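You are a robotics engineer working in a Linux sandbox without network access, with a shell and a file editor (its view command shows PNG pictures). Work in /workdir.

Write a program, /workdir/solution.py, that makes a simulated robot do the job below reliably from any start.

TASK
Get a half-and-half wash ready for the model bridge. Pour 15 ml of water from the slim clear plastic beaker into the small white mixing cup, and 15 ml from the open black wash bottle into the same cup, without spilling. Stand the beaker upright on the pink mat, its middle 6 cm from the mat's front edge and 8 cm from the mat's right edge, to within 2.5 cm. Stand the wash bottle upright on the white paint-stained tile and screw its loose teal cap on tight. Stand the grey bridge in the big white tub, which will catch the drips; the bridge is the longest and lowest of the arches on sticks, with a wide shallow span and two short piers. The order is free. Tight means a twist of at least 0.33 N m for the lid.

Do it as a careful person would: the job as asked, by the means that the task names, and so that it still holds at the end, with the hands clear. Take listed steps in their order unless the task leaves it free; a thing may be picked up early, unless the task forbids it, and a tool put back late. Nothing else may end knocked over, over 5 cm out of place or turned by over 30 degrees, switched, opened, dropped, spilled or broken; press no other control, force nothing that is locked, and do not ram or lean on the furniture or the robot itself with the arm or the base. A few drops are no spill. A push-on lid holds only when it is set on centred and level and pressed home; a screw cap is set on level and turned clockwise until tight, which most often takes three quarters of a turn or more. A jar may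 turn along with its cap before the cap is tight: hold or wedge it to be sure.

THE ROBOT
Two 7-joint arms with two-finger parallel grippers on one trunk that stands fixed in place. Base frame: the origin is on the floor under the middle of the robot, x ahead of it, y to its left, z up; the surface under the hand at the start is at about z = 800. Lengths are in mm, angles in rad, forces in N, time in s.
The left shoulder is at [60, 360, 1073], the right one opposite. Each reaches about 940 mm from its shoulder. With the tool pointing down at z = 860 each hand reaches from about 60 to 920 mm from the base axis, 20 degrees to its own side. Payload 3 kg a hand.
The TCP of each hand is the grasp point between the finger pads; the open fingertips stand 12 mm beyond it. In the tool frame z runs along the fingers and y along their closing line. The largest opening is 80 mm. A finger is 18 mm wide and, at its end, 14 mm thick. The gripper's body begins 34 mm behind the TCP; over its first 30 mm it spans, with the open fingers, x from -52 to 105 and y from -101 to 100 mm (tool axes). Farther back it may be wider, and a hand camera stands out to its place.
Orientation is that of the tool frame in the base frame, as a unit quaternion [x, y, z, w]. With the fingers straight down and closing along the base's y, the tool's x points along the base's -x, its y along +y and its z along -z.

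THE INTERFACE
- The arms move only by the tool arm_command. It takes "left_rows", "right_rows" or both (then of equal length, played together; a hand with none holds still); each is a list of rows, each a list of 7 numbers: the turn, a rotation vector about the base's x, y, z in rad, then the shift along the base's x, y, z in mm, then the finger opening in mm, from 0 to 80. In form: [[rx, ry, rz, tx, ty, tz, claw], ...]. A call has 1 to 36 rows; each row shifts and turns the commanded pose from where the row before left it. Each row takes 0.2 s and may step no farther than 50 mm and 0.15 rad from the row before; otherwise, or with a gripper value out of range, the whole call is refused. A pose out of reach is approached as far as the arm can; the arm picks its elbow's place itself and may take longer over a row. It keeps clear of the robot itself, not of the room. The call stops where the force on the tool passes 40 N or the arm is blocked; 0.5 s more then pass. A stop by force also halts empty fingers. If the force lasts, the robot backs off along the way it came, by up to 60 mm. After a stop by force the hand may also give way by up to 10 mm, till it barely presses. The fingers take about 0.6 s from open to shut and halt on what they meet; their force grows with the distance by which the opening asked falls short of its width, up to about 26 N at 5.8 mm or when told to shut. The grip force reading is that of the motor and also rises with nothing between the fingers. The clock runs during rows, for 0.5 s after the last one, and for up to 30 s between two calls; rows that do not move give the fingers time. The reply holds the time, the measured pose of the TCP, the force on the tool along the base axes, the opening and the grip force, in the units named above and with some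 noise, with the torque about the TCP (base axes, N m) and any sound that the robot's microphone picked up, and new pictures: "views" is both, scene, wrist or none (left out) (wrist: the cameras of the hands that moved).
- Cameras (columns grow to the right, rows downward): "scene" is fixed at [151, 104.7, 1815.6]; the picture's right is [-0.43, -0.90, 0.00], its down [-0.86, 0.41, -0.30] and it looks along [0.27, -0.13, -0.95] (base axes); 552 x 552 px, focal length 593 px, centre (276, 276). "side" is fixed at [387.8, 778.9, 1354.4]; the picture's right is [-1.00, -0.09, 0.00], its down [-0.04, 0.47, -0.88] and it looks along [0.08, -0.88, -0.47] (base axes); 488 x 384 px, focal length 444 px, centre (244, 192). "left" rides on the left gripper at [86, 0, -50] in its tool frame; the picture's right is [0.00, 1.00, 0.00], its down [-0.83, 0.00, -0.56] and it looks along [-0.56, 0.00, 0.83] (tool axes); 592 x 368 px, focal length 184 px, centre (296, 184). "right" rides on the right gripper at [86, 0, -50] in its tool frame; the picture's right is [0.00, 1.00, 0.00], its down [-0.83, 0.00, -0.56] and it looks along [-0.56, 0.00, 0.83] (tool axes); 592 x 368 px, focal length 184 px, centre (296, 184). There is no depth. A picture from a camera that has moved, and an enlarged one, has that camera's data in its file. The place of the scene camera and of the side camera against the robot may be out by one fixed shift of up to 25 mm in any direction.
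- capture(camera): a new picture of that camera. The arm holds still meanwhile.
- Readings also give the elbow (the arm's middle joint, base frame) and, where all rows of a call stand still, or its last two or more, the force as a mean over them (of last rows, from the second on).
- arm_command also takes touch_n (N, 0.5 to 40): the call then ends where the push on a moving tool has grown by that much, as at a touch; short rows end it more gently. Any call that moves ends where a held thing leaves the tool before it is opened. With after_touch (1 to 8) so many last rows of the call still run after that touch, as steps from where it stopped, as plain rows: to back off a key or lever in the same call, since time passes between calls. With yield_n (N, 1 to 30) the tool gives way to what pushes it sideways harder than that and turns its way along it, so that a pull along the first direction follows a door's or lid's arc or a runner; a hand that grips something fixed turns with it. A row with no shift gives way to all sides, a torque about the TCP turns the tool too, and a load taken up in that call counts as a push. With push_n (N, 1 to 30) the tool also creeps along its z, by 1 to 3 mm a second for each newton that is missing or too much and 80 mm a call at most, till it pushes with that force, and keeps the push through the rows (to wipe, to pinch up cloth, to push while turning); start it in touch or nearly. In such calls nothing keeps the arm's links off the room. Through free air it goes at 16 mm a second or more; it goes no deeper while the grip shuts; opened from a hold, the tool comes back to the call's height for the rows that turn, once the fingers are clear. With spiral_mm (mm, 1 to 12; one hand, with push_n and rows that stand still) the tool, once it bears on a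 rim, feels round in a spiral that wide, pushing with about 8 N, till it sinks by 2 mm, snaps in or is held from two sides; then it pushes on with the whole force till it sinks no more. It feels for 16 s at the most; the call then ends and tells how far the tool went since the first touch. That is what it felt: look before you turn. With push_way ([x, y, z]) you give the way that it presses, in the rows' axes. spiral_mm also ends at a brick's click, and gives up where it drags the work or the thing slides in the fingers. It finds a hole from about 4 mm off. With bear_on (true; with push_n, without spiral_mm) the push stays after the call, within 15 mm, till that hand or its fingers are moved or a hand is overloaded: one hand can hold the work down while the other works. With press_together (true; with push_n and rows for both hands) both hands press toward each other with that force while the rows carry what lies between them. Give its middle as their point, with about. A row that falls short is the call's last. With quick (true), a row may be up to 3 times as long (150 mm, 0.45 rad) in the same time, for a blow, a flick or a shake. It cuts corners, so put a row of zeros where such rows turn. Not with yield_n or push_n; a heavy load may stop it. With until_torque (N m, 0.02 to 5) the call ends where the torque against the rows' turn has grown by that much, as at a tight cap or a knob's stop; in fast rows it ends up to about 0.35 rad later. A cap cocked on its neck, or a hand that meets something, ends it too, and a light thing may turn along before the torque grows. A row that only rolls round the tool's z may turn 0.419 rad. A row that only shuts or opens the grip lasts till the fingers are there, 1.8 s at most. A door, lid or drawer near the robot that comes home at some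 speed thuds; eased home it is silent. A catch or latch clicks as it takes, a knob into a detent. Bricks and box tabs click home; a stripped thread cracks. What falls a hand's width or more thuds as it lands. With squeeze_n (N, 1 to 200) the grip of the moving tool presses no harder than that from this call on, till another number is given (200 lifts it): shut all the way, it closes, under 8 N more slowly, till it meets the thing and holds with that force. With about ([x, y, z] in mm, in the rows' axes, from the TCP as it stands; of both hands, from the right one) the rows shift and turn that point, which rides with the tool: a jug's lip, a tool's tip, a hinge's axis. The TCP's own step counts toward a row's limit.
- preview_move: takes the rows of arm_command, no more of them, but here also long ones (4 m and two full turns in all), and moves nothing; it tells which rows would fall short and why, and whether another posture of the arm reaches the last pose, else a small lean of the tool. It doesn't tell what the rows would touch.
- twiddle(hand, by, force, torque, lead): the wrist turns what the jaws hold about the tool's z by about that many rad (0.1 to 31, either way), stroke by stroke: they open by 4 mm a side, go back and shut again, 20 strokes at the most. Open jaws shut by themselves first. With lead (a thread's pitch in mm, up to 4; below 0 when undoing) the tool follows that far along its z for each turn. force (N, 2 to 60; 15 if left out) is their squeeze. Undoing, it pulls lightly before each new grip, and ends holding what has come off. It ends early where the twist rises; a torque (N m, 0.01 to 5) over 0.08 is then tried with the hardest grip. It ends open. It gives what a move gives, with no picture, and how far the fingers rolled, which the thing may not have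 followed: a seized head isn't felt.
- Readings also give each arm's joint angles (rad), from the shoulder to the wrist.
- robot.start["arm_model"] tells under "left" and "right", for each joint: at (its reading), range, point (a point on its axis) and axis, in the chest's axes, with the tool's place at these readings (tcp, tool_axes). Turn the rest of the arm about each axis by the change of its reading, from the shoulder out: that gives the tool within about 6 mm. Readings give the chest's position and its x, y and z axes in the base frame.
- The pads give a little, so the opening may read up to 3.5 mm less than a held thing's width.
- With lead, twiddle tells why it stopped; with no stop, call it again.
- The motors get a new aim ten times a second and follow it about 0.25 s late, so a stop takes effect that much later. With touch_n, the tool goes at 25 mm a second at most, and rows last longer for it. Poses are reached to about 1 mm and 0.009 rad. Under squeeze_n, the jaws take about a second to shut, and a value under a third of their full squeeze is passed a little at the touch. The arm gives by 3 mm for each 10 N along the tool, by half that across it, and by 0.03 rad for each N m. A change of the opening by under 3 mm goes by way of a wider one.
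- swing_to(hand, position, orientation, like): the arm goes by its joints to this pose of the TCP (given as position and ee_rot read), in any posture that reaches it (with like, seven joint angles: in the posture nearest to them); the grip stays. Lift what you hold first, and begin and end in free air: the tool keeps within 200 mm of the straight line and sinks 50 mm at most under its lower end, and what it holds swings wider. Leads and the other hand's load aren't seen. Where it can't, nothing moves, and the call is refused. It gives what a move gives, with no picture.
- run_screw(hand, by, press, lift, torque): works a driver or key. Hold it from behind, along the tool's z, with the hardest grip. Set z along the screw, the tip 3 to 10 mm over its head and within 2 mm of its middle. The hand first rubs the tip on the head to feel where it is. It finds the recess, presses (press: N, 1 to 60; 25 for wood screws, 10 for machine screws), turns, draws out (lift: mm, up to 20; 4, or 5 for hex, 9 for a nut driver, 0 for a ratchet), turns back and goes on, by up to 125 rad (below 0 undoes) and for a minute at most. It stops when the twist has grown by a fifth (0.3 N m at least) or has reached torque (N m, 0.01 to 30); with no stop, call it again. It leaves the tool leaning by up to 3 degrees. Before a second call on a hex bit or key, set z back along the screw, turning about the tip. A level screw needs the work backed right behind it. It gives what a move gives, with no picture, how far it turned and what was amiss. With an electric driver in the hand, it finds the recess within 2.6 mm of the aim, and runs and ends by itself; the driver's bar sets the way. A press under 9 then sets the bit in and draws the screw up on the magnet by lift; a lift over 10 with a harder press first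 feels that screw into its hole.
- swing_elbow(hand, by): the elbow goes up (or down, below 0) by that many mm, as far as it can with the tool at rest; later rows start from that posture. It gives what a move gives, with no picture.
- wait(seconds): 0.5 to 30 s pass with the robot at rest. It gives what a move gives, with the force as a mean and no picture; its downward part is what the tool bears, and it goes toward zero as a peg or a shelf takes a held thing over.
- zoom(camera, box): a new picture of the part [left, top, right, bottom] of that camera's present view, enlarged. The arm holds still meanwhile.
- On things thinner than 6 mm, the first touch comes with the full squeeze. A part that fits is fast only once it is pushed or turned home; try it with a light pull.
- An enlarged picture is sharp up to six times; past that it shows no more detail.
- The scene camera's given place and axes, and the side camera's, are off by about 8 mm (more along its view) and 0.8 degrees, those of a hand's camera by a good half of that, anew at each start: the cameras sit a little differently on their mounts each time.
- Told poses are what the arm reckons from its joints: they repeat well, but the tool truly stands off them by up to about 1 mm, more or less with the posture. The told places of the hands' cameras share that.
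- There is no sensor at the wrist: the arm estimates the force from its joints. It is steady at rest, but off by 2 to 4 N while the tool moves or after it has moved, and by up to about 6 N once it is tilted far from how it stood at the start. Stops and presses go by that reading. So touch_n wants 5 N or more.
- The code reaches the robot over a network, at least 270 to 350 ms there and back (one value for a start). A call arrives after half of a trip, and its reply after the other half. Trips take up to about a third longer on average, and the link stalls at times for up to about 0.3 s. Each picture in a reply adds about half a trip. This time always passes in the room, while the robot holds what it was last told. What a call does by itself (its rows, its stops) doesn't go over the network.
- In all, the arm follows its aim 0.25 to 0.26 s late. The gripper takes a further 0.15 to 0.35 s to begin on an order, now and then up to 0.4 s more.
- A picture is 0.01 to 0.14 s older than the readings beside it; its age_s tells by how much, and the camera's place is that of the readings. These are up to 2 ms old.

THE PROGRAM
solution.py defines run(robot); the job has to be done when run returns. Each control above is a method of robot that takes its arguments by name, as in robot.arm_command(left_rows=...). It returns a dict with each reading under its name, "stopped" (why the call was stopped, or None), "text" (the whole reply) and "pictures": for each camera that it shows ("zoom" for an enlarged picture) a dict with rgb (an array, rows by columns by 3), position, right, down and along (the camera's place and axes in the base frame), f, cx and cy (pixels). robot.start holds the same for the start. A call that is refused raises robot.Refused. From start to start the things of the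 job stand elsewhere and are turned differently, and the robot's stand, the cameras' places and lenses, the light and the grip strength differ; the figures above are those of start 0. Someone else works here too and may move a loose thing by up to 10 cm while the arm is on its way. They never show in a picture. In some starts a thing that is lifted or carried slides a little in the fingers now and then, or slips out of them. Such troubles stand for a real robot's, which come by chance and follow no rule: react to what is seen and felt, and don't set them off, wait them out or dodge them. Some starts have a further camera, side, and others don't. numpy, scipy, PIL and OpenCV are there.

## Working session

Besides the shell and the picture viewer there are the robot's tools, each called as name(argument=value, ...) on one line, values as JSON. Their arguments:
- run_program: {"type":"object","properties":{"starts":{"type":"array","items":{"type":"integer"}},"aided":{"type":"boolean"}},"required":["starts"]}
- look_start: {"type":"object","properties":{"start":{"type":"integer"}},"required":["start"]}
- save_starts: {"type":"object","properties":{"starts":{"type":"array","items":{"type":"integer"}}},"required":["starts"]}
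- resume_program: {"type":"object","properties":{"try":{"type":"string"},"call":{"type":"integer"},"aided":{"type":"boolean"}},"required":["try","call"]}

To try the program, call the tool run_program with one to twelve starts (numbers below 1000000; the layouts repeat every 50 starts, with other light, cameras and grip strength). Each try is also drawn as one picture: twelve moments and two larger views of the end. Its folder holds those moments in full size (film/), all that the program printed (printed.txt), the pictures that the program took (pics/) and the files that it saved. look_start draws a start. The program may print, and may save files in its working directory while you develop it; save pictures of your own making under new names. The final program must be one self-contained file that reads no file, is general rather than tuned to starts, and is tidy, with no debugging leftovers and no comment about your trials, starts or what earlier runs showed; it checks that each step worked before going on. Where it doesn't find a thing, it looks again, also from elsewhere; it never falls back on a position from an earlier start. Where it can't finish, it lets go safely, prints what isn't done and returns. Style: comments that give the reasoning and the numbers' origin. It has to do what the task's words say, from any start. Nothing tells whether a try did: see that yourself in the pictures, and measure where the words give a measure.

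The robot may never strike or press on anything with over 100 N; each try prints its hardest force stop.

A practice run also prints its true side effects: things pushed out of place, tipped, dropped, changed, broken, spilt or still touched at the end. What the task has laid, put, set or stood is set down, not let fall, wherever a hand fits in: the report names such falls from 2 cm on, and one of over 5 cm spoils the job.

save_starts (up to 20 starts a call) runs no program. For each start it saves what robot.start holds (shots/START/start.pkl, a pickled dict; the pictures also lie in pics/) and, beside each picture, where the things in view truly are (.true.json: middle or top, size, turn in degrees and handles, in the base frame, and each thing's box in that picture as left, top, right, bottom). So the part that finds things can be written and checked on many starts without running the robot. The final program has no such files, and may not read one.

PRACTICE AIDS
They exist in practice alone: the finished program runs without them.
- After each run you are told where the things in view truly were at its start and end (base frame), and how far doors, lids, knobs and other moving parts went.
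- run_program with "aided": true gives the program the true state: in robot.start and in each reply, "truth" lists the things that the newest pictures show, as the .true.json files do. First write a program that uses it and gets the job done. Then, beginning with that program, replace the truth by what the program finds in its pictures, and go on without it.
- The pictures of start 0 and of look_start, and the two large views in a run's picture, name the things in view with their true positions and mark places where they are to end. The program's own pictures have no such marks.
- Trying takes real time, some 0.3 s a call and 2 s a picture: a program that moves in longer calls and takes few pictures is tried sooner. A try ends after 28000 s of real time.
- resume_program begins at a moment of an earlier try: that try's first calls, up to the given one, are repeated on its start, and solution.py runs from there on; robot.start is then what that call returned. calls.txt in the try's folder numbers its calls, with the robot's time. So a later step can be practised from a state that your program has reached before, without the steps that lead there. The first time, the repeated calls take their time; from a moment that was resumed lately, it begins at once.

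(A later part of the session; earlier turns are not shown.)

```bash
cd /workdir/dev; wc -l src/*; cat src/f_bench.py
```

```text
   79 src/a_head.py
  134 src/b_view.py
  158 src/c2_things.py
  117 src/c_things.py
  227 src/d_plan.py
  173 src/e_hand.py
  288 src/f_bench.py
  443 src/g_job.py
 1619 total

# ---------------------------------------------------------------------------------- the bench

AROUND = np.arange(0.0, 360, 15)        # the headings that the planner chooses from
CARRY = 105                             # clears the bottle, the tallest loose thing, by 15
BARE, FOUND, SURE = 0.25, 0.45, 0.6     # matches: the most of bare bench, the least accepted, a clear view


class Bench:
    """Knows where things are, and finds, takes and sets them down."""

    def __init__(self, robot):
        self.robot = robot
        readings = dict(robot.start)
        self.hands = [Hand(robot, side, readings) for side in HANDS]
        self.tub = Round("tub", 52, 80, (51.5, 78), (52, 80), blue=(0.3, 0.5), dark=(-0.5, 0.6), step=0.2, shade=0.8)
        self.cap = Round("cap", 17, 16, (17, 0), (17, 16), blue=(0.75, 1.4), dark=(-0.1, 1), step=0.6, shade=0.8)
        self.cup = Round("cup", CUP_RADIUS, CUP_HEIGHT, (23.8, 41), (24, 42),
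                         blue=(0.36, 0.52), dark=(-0.5, 0.7), step=0.33)
        self.bottle = Bottle("bottle", 22, 90, (22, 46), (21, 57), mouth=14, flare=-15, ready=40, onset=67.1,
                             blue=(0.27, 1.5), dark=(0.35, 3), step=0.3, shade=0.7)
        self.beaker = Vessel("beaker", 27.5, 72, (23, 0), (25, 47), mouth=27.5, flare=3, ready=30, onset=46.8,
                             blue=(0.2, 0.55), dark=(-1, 0.4), step=0.22)
        self.closed = Round("capped bottle", 22, 92, (17, 73), (17, 92),
                            blue=(0.75, 1.4), dark=(-0.6, 2), step=0.4, shade=0.8)
        self.tile, self.bridge, self.fallen = Tile(), Bridge(), Fallen()
        # The most distinctive first: what is found rules its place out for the rest.
        self.loose = [self.tub, self.tile, self.cap, self.bottle, self.cup, self.beaker]
        self.room, self.calibrated, self.surveys = None, False, 0

    # ------------------------------------------------------------------ planning

    def other(self, hand):
        return self.hands[hand is self.hands[0]]

    def planner(self, hand):
        return Planner(self.room, hand, self.other(hand))

    def plan(self, hand, groups):
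        """A route of straight moves through the groups, or at least through the first of them."""
        for count in range(len(groups), 0, -1):
            _, route = self.planner(hand).plan(groups[:count])
            if route:
                return route
        raise Trouble(f"the {hand.side} hand has no clear way to its stop '{groups[0][0].name}'")

    def choose(self, ways):
        """Hand, grip and route of the first way (hand, grip, groups) that is roomy, else of the best."""
        least, best = np.inf, None
        for hand, grip, groups in ways:
            cost, route = self.planner(hand).plan(groups, swing=True)
            if cost < least - 10:
                least, best = cost, (hand, grip, route)
            if least < 40 + 2 * sum(map(len, groups)):
                break
        if best is None:
            raise HemmedIn("no hand has room for the next moves")
        return best

    def swing(self, ways):
        """Swing to the first stop of one of the ways. Gives its hand, grip and route."""
        ways = list(ways)
        for _ in range(6):
            hand, grip, route = self.choose(ways)
            posture = route.pop("posture")
            if hand.swing(next(iter(route.values())), posture):
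                return hand, grip, route
            ways = [way for way in ways if way[0] is hand]          # it may be halfway there
        raise Trouble(f"the {hand.side} arm finds no way to swing")

    def nearest_hands(self, *things):
        return self.hands[::1 if sum(thing.place[1] for thing in things) > 0 else -1]

    def in_booth(self, point):
        x, y, _ = np.moveaxis(point - self.room.corner, -1, 0)
        return (x > 35) & (y > 492) & (y < 913)

    def booth_mouth(self):
        headings, pitches = np.mgrid[-75:46:30, 25:56:15].reshape(2, -1)
        return [Stop("mouth", poses(self.room.corner + [0, 700, 170], headings, pitches))]

    def park(self, hand):
        """Out of the booth, then high up beside the work."""
        if self.in_booth(hand.pose()[:3]):
            hand.go(self.plan(hand, [self.booth_mouth()])["mouth"])
        home = np.array([250, 680 * hand.sign, 1100])
        if norm(hand.pose()[:3] - home) > 10:
            self.swing([(hand, None, [[Stop("home", poses(home, AROUND[::4], 10))]])])

    # ------------------------------------------------------------------ finding

    def places(self, xs, ys, thing):
        """Where in these ranges the thing could stand: on the table, mat, booth floor or tile, and in no other."""
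        places = grid(np.arange(*xs, 4), np.arange(*ys, 4), TABLE).reshape(-1, 3)
        x, y, _ = (places - self.room.corner).T
        places[:, 2] += np.where(self.in_booth(places), BOOTH_FLOOR, MAT_THICKNESS * ((x > 0) & (y > 0) & (y < 940)))
        for other in self.loose:
            if other is thing or other.place is None:
                continue
            apart = norm((places - other.place)[:, :2])
            if other is self.tile:
                places[apart < 50, 2] = other.place[2] + other.height
            elif thing is not self.tile:
                places = places[apart > other.radius + min(thing.radius, 25) - 8]
        return places

    def find(self, thing, views, reach):
        """Place, yaw and match of the thing within reach of where it was."""
        x, y, _ = thing.place
        return thing.search(views, self.places((x - reach, x + reach + 1), (y - reach, y + reach + 1), thing))

    def tour(self, hand):
        """Pictures from four sides and heights. Each new survey takes them from somewhere else."""
        shift, front = (0, -70, 70)[self.surveys % 3], self.room.corner[0]
        stops = [(190, 1100, 180, 10), (250, 960, 100, 15), (400, 1040, 260, 22), (430, 1100, 170, 12)]
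        groups = []
        for k, (y, z, heading, pitch) in enumerate(stops):
            xs = (360, 400, front - 130) if k else (360,)
            spots = grid(xs, [(y + shift) * hand.sign], max(z, 1040) if self.calibrated else z).reshape(-1, 3)
            groups.append([Stop(k, poses(spots, heading * hand.sign, pitch))])
        _, _, route = self.swing((hand, None, groups[:count]) for count in (4, 3, 2))
        pictures = []
        for pose in route.values():
            hand.go(pose)
            pictures.append(hand.picture())
        self.park(hand)
        return pictures

    def survey(self):
        """Calibrate the hand cameras, if that is still to do, and find the mat and the loose things."""
        pictures = {hand: [] for hand in self.hands}
        if self.room is None:
            # Straight back from the start is clear wherever the booth stands.
            for hand in self.hands:
                hand.go(np.array([360, 190 * hand.sign, 1100, 180, 10]))
                pictures[hand] = [self.robot.start["pictures"][hand.side], hand.picture()]
                hand.wood = wood_colour(pictures[hand])
            corner = find_mat_corner([hand.view(pictures[hand].pop()) for hand in self.hands])
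            self.room = Room(corner, self.loose + [self.closed, self.fallen, self.bridge])
        for hand in self.hands:
            pictures[hand] += self.tour(hand)
        self.surveys += 1
        if not self.calibrated:
            for hand in self.hands:
                hand.wood = wood_colour(pictures[hand])
                hand.mount = calibrate(pictures[hand], hand.wood)
        views = [hand.view(picture) for hand in self.hands for picture in pictures[hand]]
        if not self.calibrated:
            self.room, self.calibrated = Room(find_mat_corner(views), self.room.things), True
        x, y, _ = self.room.corner
        known = {thing: thing.place for thing in self.loose}
        for thing in self.loose:
            thing.place = None
        for thing in self.loose:
            place, yaw, match = thing.search(views, self.places((x - 270, x + 130), (y - 300, y + 1100), thing))
            thing.seen = match > FOUND
            if thing.seen:
                thing.place, thing.yaw = place, yaw
        for thing in self.loose:            # what isn't seen may still be in the way
            if not thing.seen:
                thing.place = known[thing]

    def note_cap(self, on, place):
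        """With the cap on, it and the bottle are one thing to find and to keep clear of."""
        self.loose[2:-2] = [self.fallen, self.closed] if on else [self.cap, self.bottle]
        for thing in (self.cap, self.bottle, self.fallen, self.closed):
            thing.place = place if thing is self.loose[3] else None
            thing.seen = thing.place is not None

    def need(self, *things):
        for thing in things:
            if not thing.seen:
                raise Trouble(f"the {thing.name} is not in sight")

    def look(self, hand, target):
        """Fix the target's place from close by and check its neighbours. Tells whether anything was moved."""
        view, moved = hand.view(), False
        others = [thing for thing in self.loose if thing.seen and thing is not target and thing is not hand.held()]
        for thing in [target] + others:
            if thing is not target and not view.shows(thing.place + thing.height * UP, thing.radius):
                continue
            place, yaw, match = self.find(thing, [view], 8)
            there = match > BARE
            if there and thing is not target:
                continue
            if match < SURE:
                place, yaw, match = self.find(thing, [view], 124)
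            shifted = place is None or norm(place - thing.place) > 12
            if match > (FOUND if thing is target and not there else SURE):
                moved |= shifted
                thing.place, thing.yaw = place, yaw
            # Glare may leave a faint match, which does if nothing else around matches better.
            elif thing is target and not there and (shifted or match < 0.1):
                raise Trouble(f"the {thing.name} is not where it was")
        return moved

    # ------------------------------------------------------------------ taking and setting down

    def taking(self, grip, up=CARRY, place=None, headings=AROUND):
        """Two stops to look from, the grip and the lift."""
        place = grip.thing.place if place is None else place
        at, near = grip.poses(place, headings), (grip.thing,)
        return [Stop("hover", raised(at, *grip.hover), grip.opening), Stop("near", raised(at, *grip.near), grip.opening, near=near),
                Stop("grip", at, grip.opening, near=near), grip.stop("lift", place + up * UP, headings)]

    def setting(self, grip, spots, up=CARRY, headings=None):
        if headings is None:
            spots, headings = np.repeat(spots, len(AROUND), 0), np.tile(AROUND, len(spots))
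        down = grip.stop("down", spots, headings, near=(self.tile,))
        return [grip.stop("above", spots + up * UP, headings), down,
                Stop("away", raised(down.poses, max(up, 60)), grip.opening, near=down.near)]

    def free_spots(self, thing):
        """Up to three bare spots where either hand can spin above the thing: off the shoulders and the booth."""
        front = self.room.corner[0]
        spots = grid(np.arange(front - 220, front - 40, 15), np.arange(-240, 241, 15), TABLE).reshape(-1, 3)
        room = np.min([self.room.distance(spots, (thing,)) - thing.radius,
                       self.room.distance(spots + 60 * UP, (thing,)) - 45,
                       self.room.distance(spots + 150 * UP, self.loose) - 100,
                       np.hypot(spots[:, 0] - 60, np.abs(spots[:, 1]) - 360) - 300], 0)
        room = np.minimum(room, 70) - 0.03 * np.abs(spots[:, 1])
        chosen = []
        while len(chosen) < 3 and (room.max() > 15 or not chosen):
            chosen.append(spots[room.argmax()])
            room[norm(spots - chosen[-1]) < 70] = 0
        return np.array(chosen)

    def take(self, thing, ways):
        """Grip and lift the thing in one of these ways, looking twice on the way in. Gives the hand."""
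        hand, grip, route = self.swing(ways)
        hand.open(grip.opening)
        heading, change = route["grip"][3] - grip.turn, np.zeros(5)
        for stop in ("hover", "near"):
            hand.go(route[stop] + change)
            if self.look(hand, thing):
                raise Moved(f"something was moved while a hand reached for the {thing.name}")
            if len(thing.yaws) > 1:
                heading += (thing.yaw - heading + 180) % 360 - 180
            change = grip.poses(thing.place, heading) - route["grip"]
        hand.go(route["grip"] + change, pace=15)
        hand.shut(grip)
        hand.go(route["lift"] + change, pace=20)
        return hand

    def set_down(self, hand, group):
        """Feel the way down with the load, let go and draw back."""
        grip, route = hand.grip, self.plan(hand, [group])
        hand.go(route["above"], pace=30)
        if hand.lower(route["down"]) > 35:          # more than it can have slid in the fingers
            raise Trouble(f"something is in the way under the {grip.thing.name}")
        grip.thing.place, grip.thing.yaw = grip.place(route["down"]), route["down"][3] - grip.turn
        hand.open(grip.opening)
        hand.go(route["away"], pace=30)

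    def recover(self):
        """Bring both hands out, empty, and leave what they held standing in a bare spot."""
        for hand in sorted(self.hands, key=lambda hand: hand.pose()[4]):
            grip, pose = hand.grip, hand.pose()
            if pose[4] < -80:               # it is level beside the bottle that the other hand holds
                hand.open()
                hand.go(raised(pose, 0, -100))
            elif pose[2] < TABLE + 150 or grip:
                if not grip:
                    hand.open(min(hand.read("finger_gap") + 45, 80))
                hand.go(np.r_[pose[:2], max(pose[2], TABLE + (80 if self.in_booth(pose[:3]) else 160)), pose[3:]], pace=20)
            if hand.held() is self.bridge:
                hand.go(raised(hand.pose(), max(TABLE + 215 - hand.pose()[2], 0) * (pose[4] < grip.pitch - 20)))
                self.set_down(hand, self.setting(grip, *self.bridge_rests()))
            elif hand.held():
                self.set_down(hand, self.setting(grip, self.free_spots(grip.thing)))
            hand.open()
            self.park(hand)

    def let_go(self):
        """The last resort: feel straight down with whatever is held, open and draw back."""
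        for hand in self.hands:
            with contextlib.suppress(Trouble, self.robot.Refused):
                pose = hand.pose()
                if hand.grip and hand.held() is not self.other(hand).held():
                    hand.lower(np.r_[pose[:2], TABLE + 25, pose[3:]])
                hand.open()
                hand.go(pose)

    def bridge_rests(self):
        """Spots at the front of the booth, the height to come in at, and yaws that leave the pier free."""
        x, y, yaws = np.mgrid[100:161:30, 660:701:40, -90:-59:15].reshape(3, -1)
        return self.room.corner + np.c_[x, y, np.full(len(x), BOOTH_FLOOR)], 30, yaws
```

```bash
cd /workdir/dev; cat src/g_job.py
```

```text
# ---------------------------------------------------------------------------------- the job

STROKE = 135            # degrees that the hand turns the cap before it grips anew
TIGHT = 0.4             # N m: a fifth more than asked
CAP_BORE = 14.7         # its inner radius
LEAN = 57               # degrees from the table: the flattest that keeps the fingers above the tub's rim


class Job(Bench):
    """The steps of the job. Each can be run again, and then does what is still missing."""

    def __init__(self, robot):
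        super().__init__(robot)
        self.capped = Grip(self.closed, 93.5 * UP, 0, 32.7, hover=(110, 70), near=(45, 40))
        self.tight = False

    def make_room(self, thing):
        """Move a hemmed-in thing to a bare spot, with any grip that reaches it."""
        spots = self.free_spots(thing)
        grips = [self.cap_grip(p) if thing is self.cap else self.vessel_grip(thing, p) for p in (25, 40, 55, 0)]
        hand = self.take(thing, ((hand, grip, [self.taking(grip), self.setting(grip, spots)])
                                 for grip in grips for hand in self.nearest_hands(thing)))
        self.set_down(hand, self.setting(hand.grip, self.free_spots(thing)))
        self.park(hand)

    def fetch(self, thing, ways):
        try:
            return self.take(thing, ways())
        except HemmedIn:
            self.make_room(thing)
            return self.take(thing, ways())

    # ------------------------------------------------------------------ pouring

    @staticmethod
    def vessel_grip(vessel, pitch):
        """The axis runs through the pads' middle, 4 mm beyond the TCP, and the rim clears the gripper's body."""
        a = np.radians(pitch)
        height = max(53, vessel.height - (35 - vessel.mouth * np.sin(a)) / np.cos(a))
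        return Grip(vessel, height * UP - 4 * aim(0, pitch)[:, 2], pitch, 2 * vessel.radius - 1.5,
                    hover=(90, 70), near=(35, 45))

    def vessel_ways(self, vessel, spots, pour):
        """From the side with the camera on top: tilting then brings the camera over the cup."""
        for places in spots:
            for pitch in (62, 71, 52, 42):
                grip = self.vessel_grip(vessel, pitch)
                for hand in self.nearest_hands(vessel, self.cup):
                    yield hand, grip, [self.taking(grip), *[self.pouring(grip)] * pour, self.setting(grip, places)]

    def tilted(self, grip, heading, tilt):
        """The hand's pose with the vessel tilted so over the cup."""
        vessel = grip.thing
        short, height = vessel.lip(np.asarray(tilt, float)[..., None])
        lip = self.cup.place + height * UP - short * unit(heading)
        return grip.poses(lip, heading, tilt, (vessel.mouth, 0, vessel.height))

    def pouring(self, grip):
        vessel = grip.thing
        ready = self.tilted(grip, AROUND, vessel.ready)
        dip = self.tilted(grip, AROUND, vessel.tilt_for(MEASURE + 2 - vessel.poured))
        upright = grip.stop("upright", self.cup.place + CARRY * UP - 55 * unit(AROUND), AROUND)
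        close = upright._replace(near=(vessel, self.cup))
        return [upright, upright._replace(name="over", poses=raised(ready, 85)),
                *[close._replace(name=name, poses=pose) for name, pose in
                  (("ready", ready), ("dip", dip), ("ready", ready), ("over", raised(ready, 85)))], upright]

    @staticmethod
    def check_mouth(hand):
        """A vessel that has slid far in the fingers shows the bench where its mouth should be."""
        vessel = hand.held()
        _, blue, _, free = hand.sample_load(0.88 * vessel.mouth * unit(AROUND) + vessel.height * UP)
        if free @ (blue < 0.07) > 0.5 * free.sum():
            raise Moved(f"the {vessel.name} has slid in the fingers")

    def pour(self, hand, afterward):
        """Pour in short dips, reading the cup's level after each, until the measure is in."""
        grip, vessel = hand.grip, hand.held()
        for _ in range(4):
            route = self.plan(hand, [self.pouring(grip), afterward])
            heading = route["ready"][3]
            hand.go(route["upright"], route["over"], pace=30)
            if not self.look(hand, self.cup):
                self.check_mouth(hand)
                hand.go(self.tilted(grip, heading, vessel.ready), pace=20)
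                if not self.look(hand, self.cup):
                    break
            hand.go(route["over"], route["upright"], pace=30)
        else:
            raise Trouble("the cup does not stay where it is")
        before = self.bottle.poured + self.beaker.poured - vessel.poured
        if vessel.poured:
            vessel.onset -= 3               # what was learnt in an earlier grip may not hold for this one
        for dip in range(9):
            self.check_mouth(hand)
            # What is in the cup can't be taken out, so the first dip only feels out how the vessel sits.
            wanted = (1 if dip else 0.4) * (MEASURE - vessel.poured)
            tilt = vessel.tilt_for(wanted)
            rise = np.linspace(vessel.ready, tilt, 8)
            path = self.tilted(grip, heading, np.r_[rise, np.full(10, tilt), rise[-2::-1], np.full(5, vessel.ready)])
            if hand.play(path):
                hand.go(raised(path[-1], 10))
                raise Trouble(f"the {vessel.name} met something while it was tilted")
            hand.picture()
            level = read_level(hand.close_up(self.cup.place + CUP_HEIGHT * UP, 32), self.cup)
            # Where no surface shows, an empty cup has stayed empty; a filled one has got what was aimed at.
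            guess = vessel.poured + wanted if before + vessel.poured else 0
            vessel.learn(tilt, guess if level is None else level - before)
            self.cup.blue, self.cup.dark = (0.2, 2), (-0.5, 5)      # it now shows black inside
            if level is None and self.look(hand, self.cup):
                raise Moved("the cup was moved between two dips")
            if vessel.done():
                break
        hand.go(route["over"], route["upright"], pace=30)
        if not vessel.done():
            raise Trouble(f"only {vessel.poured:.0f} ml came out of the {vessel.name}")

    def pour_wash(self):
        """The black wash goes in first: the cup's level then shows plainly, under the water too."""
        if not self.bottle.done():
            self.need(self.bottle, self.cup)
            hand = self.fetch(self.bottle, lambda: self.vessel_ways(self.bottle, [self.free_spots(self.bottle)], True))
            self.pour(hand, self.setting(hand.grip, self.free_spots(self.bottle)))
            self.set_down(hand, self.setting(hand.grip, self.free_spots(self.bottle)))
            self.park(hand)

    def beaker_goal(self):
        return self.room.corner + [60, 80, MAT_THICKNESS]

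    def pour_water(self):
        if not self.beaker.done():
            self.need(self.beaker, self.cup)
            goal = self.beaker_goal()[None]
            hand = self.fetch(self.beaker, lambda: self.vessel_ways(self.beaker, [goal, self.free_spots(self.beaker)], True))
            setting = self.setting(hand.grip, goal)
            self.pour(hand, setting)
            self.beaker.high = (24.7, 39)       # what shows of it is the water, which has sunk by 8 mm
            self.set_down(hand, setting)
            self.look(hand, self.beaker)
            self.park(hand)

    def stand_beaker(self):
        self.need(self.beaker)
        goal = self.beaker_goal()
        if norm(self.beaker.place - goal) > 15:
            hand = self.fetch(self.beaker, lambda: self.vessel_ways(self.beaker, [goal[None]], False))
            self.set_down(hand, self.setting(hand.grip, goal[None]))
            if self.look(hand, self.beaker):
                raise Moved("the beaker is not where it was set down")
            self.park(hand)

    # ------------------------------------------------------------------ the cap

    def cap_grip(self, pitch):
        """The fingertips' lowest corners stay 2.5 mm above the table."""
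        return Grip(self.cap, (fingertip_drop(pitch) + 2.5) * UP, pitch, 32.7, hover=(125, 60), near=(75, 55 * (pitch == 0)))

    def seating(self, grip):
        place, near = self.bottle.place, (self.bottle, self.cap)
        return [grip.stop("sight", place + 125 * UP - 70 * unit(AROUND), AROUND),
                grip.stop("tipped", place + 100 * UP, AROUND, 16, near=near),
                grip.stop("neck", place + 90 * UP, AROUND, near=near),
                grip.stop("turned", place + 80 * UP, AROUND - STROKE, near=near),
                self.capped.stop("hanging", place + CARRY * UP, AROUND - STROKE, near=near),
                self.capped.stop("back", place + CARRY * UP - 60 * unit(AROUND - STROKE), AROUND - STROKE, near=near)]

    def tightening(self):
        """In front of the booth, midway between the arms, and high enough for a camera under the bottle."""
        place = np.array([min(self.room.corner[0] - 100, 430), 0, TABLE + 190])
        return [self.capped.stop("meet", place, AROUND[::2]), self.capped.stop("tight", place, AROUND[::2] - STROKE)]

    def onto_tile(self):
        group = self.setting(self.capped, (self.tile.place + self.tile.height * UP)[None])
        return [group[0]._replace(name="view", poses=raised(group[0].poses, 15, 60))] + group

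    def cap_ways(self):
        grip = self.cap_grip(0)
        for hand in self.hands:
            yield hand, grip, [self.taking(grip, 125), self.seating(grip), self.tightening(), self.onto_tile()]

    def cap_sag(self, hand):
        """How far the cap has slid down in the fingers, from where its near lower and far upper edges show."""
        sags, ways = np.arange(-4, 12, 0.25), unit(np.r_[-40:41:10, 140:221:10])
        heights = (np.repeat([0, self.cap.height], len(ways) // 2) - sags[:, None])[..., None] * UP
        inside, outside = [hand.sample_load(heights + (self.cap.radius + d) * ways)[0] for d in (-0.8, 0.8)]
        return sags[np.abs(inside - outside).mean(1).argmax()]

    def seat(self, hand, heading):
        """Put the cap over the neck, which leaves it under 1 mm of play.

        It is hooked on as by hand: tipped, its low side goes down beyond the neck and is drawn back,
        so that the neck settles into its curve. Then it is levelled and sinks by 9 mm.
        """
        sag = self.cap_sag(hand)
        if sag > 2.6:                       # the hook works from 1 to 4.5 mm deep
            raise Moved("the cap has slid in the fingers")
        # A cap that sits ahead in the fingers looks just like one that sits low, so the sag counts in part.
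        middle = self.bottle.place + (self.bottle.height + 0.6 * sag) * UP
        # (beyond the neck, above its rim, tilt) of the low side; the bottle rocks by 3 degrees at most.
        beyond, above, tilt = np.array([(5, 8, 16), (5, 2, 16), (5, -1, 16), (5, -3, 16), (5, -3, 16), (2.5, -3, 16),
                                        (0, -3, 16), (-2, -3, 16), (-4, -3, 16), (-5, -3, 16), (-5, -3, 16),
                                        (-5, -3, 12), (-5, -2.5, 9), (-5, -2, 6), (-5, -2, 3), (-5, -2, 0),
                                        (-4, -2, 0), (-2, -3, 0), (0, -3, 0)]).T
        edge = middle + np.outer(CAP_BORE + beyond, unit(heading)) + np.outer(above, UP)
        path, rim = hand.grip.poses(edge, heading, tilt, (CAP_BORE, 0, 0)), hand.grip.poses(middle, heading)
        hand.go(raised(rim, 15), path[0], pace=25)
        if not hand.play(path[1:]):
            hand.lower(rim, 20)

    def start_thread(self, hand):
        """Set the cap on and give it one stroke, after which the bottle hangs by it."""
        grip = hand.grip
        for _ in range(4):
            route = self.plan(hand, [self.seating(grip), self.tightening()])
            hand.go(route["sight"])
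            if not self.look(hand, self.bottle):
                break
        else:
            raise Trouble("the bottle does not stay where it is")
        self.seat(hand, route["neck"][3])
        place, hand.grip = self.bottle.place, self.capped
        self.note_cap(True, place)
        hand.turn(STROKE, 17, push_n=8)             # the push also keeps the bottle from turning along
        slide = (self.capped.place(hand.pose()) - place)[2]
        hand.go(raised(hand.pose(), 20), pace=8)
        hand.go(route["hanging"], route["back"], pace=20)
        if self.bottle.search([hand.view()], place + grid(*[np.arange(-16, 17, 4)] * 2, 0).reshape(-1, 3))[2] > FOUND:
            self.note_cap(False, place)
            hand.grip = grip
            raise Moved("the cap did not take the thread")
        if abs(slide) > 4:
            raise Moved("the cap has slid in the fingers")

    def grip_anew(self, hand, pose, turns):
        """Let go of the cap, sight it after each of two turns from that pose, and grip it again on its axis.

        The bottle rolls a little in the other hand under the twist. From between the open fingers
        the cap's two sides tell only how far it lies to one side, so it takes two headings.
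        """
        hand.open()
        aside, sides = np.arange(-38, 38.1, 0.5), np.repeat([-1, 1, 0, 1, -1], [6, 6, 57, 6, 6])
        lines = []
        for turn in turns:
            hand.turn(hand.heading - pose[3] + turn, 23)
            tcp, (_, across, along) = hand.read("position"), hand.axes().T
            _, blue, pink, _ = hand.view().sample(tcp + aside[:, None, None] * across + np.outer(range(2, 13, 2), along))
            middle = aside[np.correlate((blue - pink).mean(1), sides).argmax() + len(sides) // 2]
            lines.append([*across[:2], across[:2] @ tcp[:2] + middle])
        axis = np.linalg.solve(np.array(lines)[:, :2], np.array(lines)[:, 2])
        hand.go(np.r_[axis, pose[2], hand.heading, 0])
        hand.shut(self.capped)

    def tighten(self, hand):
        """The other hand holds the bottle while the cap is turned in short steps until it is tight."""
        helper = self.other(hand)
        meet = self.plan(hand, [self.tightening(), self.onto_tile()])["meet"]
        hand.go(meet, pace=30)
        grip = Grip(self.closed, (3, 0, 20), -90, 43)       # so low that the upper fingers pass over its body
        at = grip.poses(self.capped.place(meet), helper.sign * np.arange(45.0, 150, 15))
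        helper.open()
        _, _, route = self.swing([(helper, grip, [[Stop("beside", raised(at, 0, -130)), Stop("hold", at)]])])
        helper.go(route["hold"], pace=20)
        helper.shut(grip)
        twist = 0
        for _ in range(24):
            # A side force means that the hand turns off the cap's axis, and would wring it out of the fingers.
            if hand.heading < meet[3] - STROKE + 15 or norm(hand.read("force")[:2]) > 10:
                self.grip_anew(hand, meet, (90, 0))
            hand.turn(STROKE / 6, 6)
            helper.check_grip()
            # The twist grows by 0.3 N m a step, so one step more makes up for the reading's error of up to 0.2.
            self.tight, twist = twist > TIGHT, hand.read("ft_torque")[2]
            if self.tight:
                break
        self.grip_anew(hand, meet, (STROKE - 90, STROKE))
        helper.open()
        helper.go(route["beside"])
        self.park(helper)

    def raise_bottle(self):
        """A capped bottle that has slipped out and fallen over is taken round its body and tipped upright."""
        self.closed.place, self.closed.seen = None, False
        spots, yaw = self.free_spots(self.fallen), np.array([self.fallen.yaw])
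        upright = {Grip(self.fallen, (-38, 0, Fallen.AXIS + 4), pitch - 90, 43, hover=(110, 0), near=(65, 0)):
                   Grip(self.closed, (-4, 0, 48), pitch, 43) for pitch in (70, 62)}
        hand = self.take(self.fallen, ((hand, grip, [self.taking(grip, headings=yaw), self.setting(upright[grip], spots)])
                                       for grip in upright for hand in self.nearest_hands(self.fallen)))
        hand.grip = upright[hand.grip]
        self.note_cap(True, self.fallen.place)
        self.set_down(hand, self.setting(hand.grip, spots))
        self.park(hand)

    def on_tile(self):
        return norm((self.closed.place - self.tile.place)[:2]) < 25

    def close_bottle(self):
        if self.closed in self.loose:
            if self.fallen.seen:
                self.raise_bottle()
            self.need(self.closed, self.tile)
            if self.tight and self.on_tile():
                return
            groups = [self.taking(self.capped), *[self.tightening()] * (not self.tight), self.onto_tile()]
            hand = self.take(self.closed, ((hand, self.capped, groups) for hand in self.hands))
        else:
            self.need(self.cap, self.bottle, self.tile)
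            hand = self.fetch(self.cap, self.cap_ways)
            self.start_thread(hand)
        if not self.tight:
            self.tighten(hand)
        for _ in range(4):
            hand.go(self.plan(hand, [self.onto_tile()])["view"], pace=30)
            if not self.look(hand, self.tile):
                break
        self.set_down(hand, self.onto_tile()[1:])
        self.look(hand, self.closed)
        self.park(hand)
        if not (self.tight and self.on_tile()):
            raise Trouble("the bottle is not on the tile" if self.tight else "the cap did not come tight")

    # ------------------------------------------------------------------ the bridge

    def bridge_grip(self, x, y, pitch, width, turn):
        """The plate is thin, so the fingertips' lowest corners go to 1 mm above what it lies on."""
        return Grip(self.bridge, (x, y, fingertip_drop(pitch) + 1), pitch, width, turn, hover=(60, 60), near=(35, 12))

    def into_tub(self, grip):
        """A look past the bridge, then down with its far end.

        That goes close to one wall, where it can't slide, so that the bridge leans across the tub onto the rim.
        """
        headings, sides = np.tile(AROUND[::2], 2), np.repeat([[-125], [125]], len(AROUND[::2]), 0)
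        beside = self.tub.place + 140 * UP - 50 * unit(headings) + sides * unit(headings + 90)
        foot, end = self.tub.place + 15 * unit(AROUND) + 2 * UP, (Bridge.END, 0, 0)
        stand = grip.stop("stand", foot, AROUND, LEAN, end, near=(self.tub,))
        return [[grip.stop("beside", beside, headings)],
                [grip.stop("hang", foot + CARRY * UP, AROUND, LEAN, end), stand,
                 Stop("leave", raised(stand.poses, 50, -25), near=stand.near),
                 Stop("away", raised(stand.poses, 130, -35), near=stand.near)]]

    def standing_ways(self, places, yaws):
        """Across the pier's whole height, so that pitching the hand stands the bridge on its far end."""
        for pitch in (35, 20):
            grip = self.bridge_grip(3, 0, pitch, 53, 0)
            for hand in self.hands:
                yield hand, grip, [self.booth_mouth(), self.taking(grip, 80, places, yaws), *self.into_tub(grip)]

    def draw_bridge_out(self):
        """At the back of the booth there is room only for a grip across the pier's width."""
        spots, up, yaws = self.bridge_rests()
        _, later, route = self.choose(self.standing_ways(spots, yaws))
        rest = later.place(route["grip"])[None], up, route["grip"][3:4]
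        grips = [self.bridge_grip(0, -14, pitch, 25, turn) for turn in (90, -90) for pitch in (35, 25, 45, 55)]
        hand = self.take(self.bridge, ((hand, grip, [self.booth_mouth(), self.taking(grip, up, None, np.array([self.bridge.yaw])),
                                                     self.setting(grip, *rest)]) for grip in grips for hand in self.hands))
        self.set_down(hand, self.setting(hand.grip, *rest))
        self.look(hand, self.bridge)
        hand.go(self.plan(hand, [self.booth_mouth()])["mouth"])

    def find_bridge(self):
        """Look into the booth, then over the bench in front of it."""
        hand, corner = self.hands[0], self.room.corner
        places = self.places(corner[0] + np.array([-260, 380]), corner[1] + np.array([300, 1050]), self.bridge)
        for x, y, z, pitch in ((40, 690, 170, 60), (90, 660, 130, 45), (-150, 600, 230, 35), (-150, 800, 230, 35)):
            stop = Stop("peer", poses(corner + [x, y, z], np.array([0, 15, 30]), pitch))
            with contextlib.suppress(HemmedIn):
                self.swing([(hand, None, [[stop]])])
                hand.open()
                place, yaw, match = self.bridge.search([hand.view()], places)
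                if match > 0.6:
                    self.bridge.place, self.bridge.yaw = place, yaw
                    return
        raise Trouble("the bridge is not in sight")

    def tub_mouth(self, hand):
        """The shares of the tub's mouth that show other than bench, and that show the bridge's violet grey."""
        rings = np.arange(15, 46, 10)[:, None, None] * unit(np.arange(0, 360, 10))
        _, blue, pink, free = hand.view().sample(self.tub.place + self.tub.height * UP + rings)
        return [(free * part).sum() / max(free.sum(), 1) for part in (blue > 0.2, (blue > 0.3) & (pink > 0.15))]

    def stand_bridge(self):
        if self.bridge.stood:
            return
        self.need(self.tub)
        self.find_bridge()
        try:
            hand = self.take(self.bridge, self.standing_ways(self.bridge.place, np.array([self.bridge.yaw])))
        except HemmedIn:
            self.draw_bridge_out()
            hand = self.take(self.bridge, self.standing_ways(self.bridge.place, np.array([self.bridge.yaw])))
        for _ in range(5):
            hand.go(self.plan(hand, self.into_tub(hand.grip))["beside"], pace=30)
            if not self.look(hand, self.tub):
                route = self.plan(hand, self.into_tub(hand.grip)[1:])
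                hand.go(route["hang"], pace=30)
                if self.tub_mouth(hand)[0] > 0.85:
                    break
        else:
            raise Trouble("the tub is not under the bridge")
        if hand.lower(route["stand"]) > 15:
            raise Trouble("the bridge does not reach the tub's floor")
        hand.open()
        hand.go(route["leave"], route["away"], pace=20)
        self.bridge.place, self.bridge.stood = self.tub.place, self.tub_mouth(hand)[1] > 0.05
        if not self.bridge.stood:
            raise Trouble("the bridge did not stay in the tub")
        self.park(hand)


def attempt(job, step):
    """Try a step up to five times, clearing up and looking afresh in between. Tells whether it worked."""
    lost = False
    for _ in range(5):
        try:
            if lost or not job.calibrated:
                job.survey()
            step()
            return True
        except (Trouble, job.robot.Refused) as trouble:
            print("Trouble:", trouble)
            lost = not isinstance(trouble, Moved)
            job.recover()
    return False


def run(robot):
    job = Job(robot)
    undone = {job.pour_wash: "pour 15 ml from the wash bottle",
              job.pour_water: "pour 15 ml of water",
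              job.stand_beaker: "stand the beaker on the mat",
              job.close_bottle: "cap the bottle and stand it on the tile",
              job.stand_bridge: "stand the bridge in the tub"}
    try:
        for step in list(undone):
            # Without the wash in the cup, the water can't be measured.
            if (step != job.pour_water or job.bottle.done()) and attempt(job, step):
                del undone[step]
    except (Trouble, robot.Refused) as trouble:
        print("Giving up:", trouble)
        job.let_go()
    for name in undone.values():
        print("Not done:", name)
```

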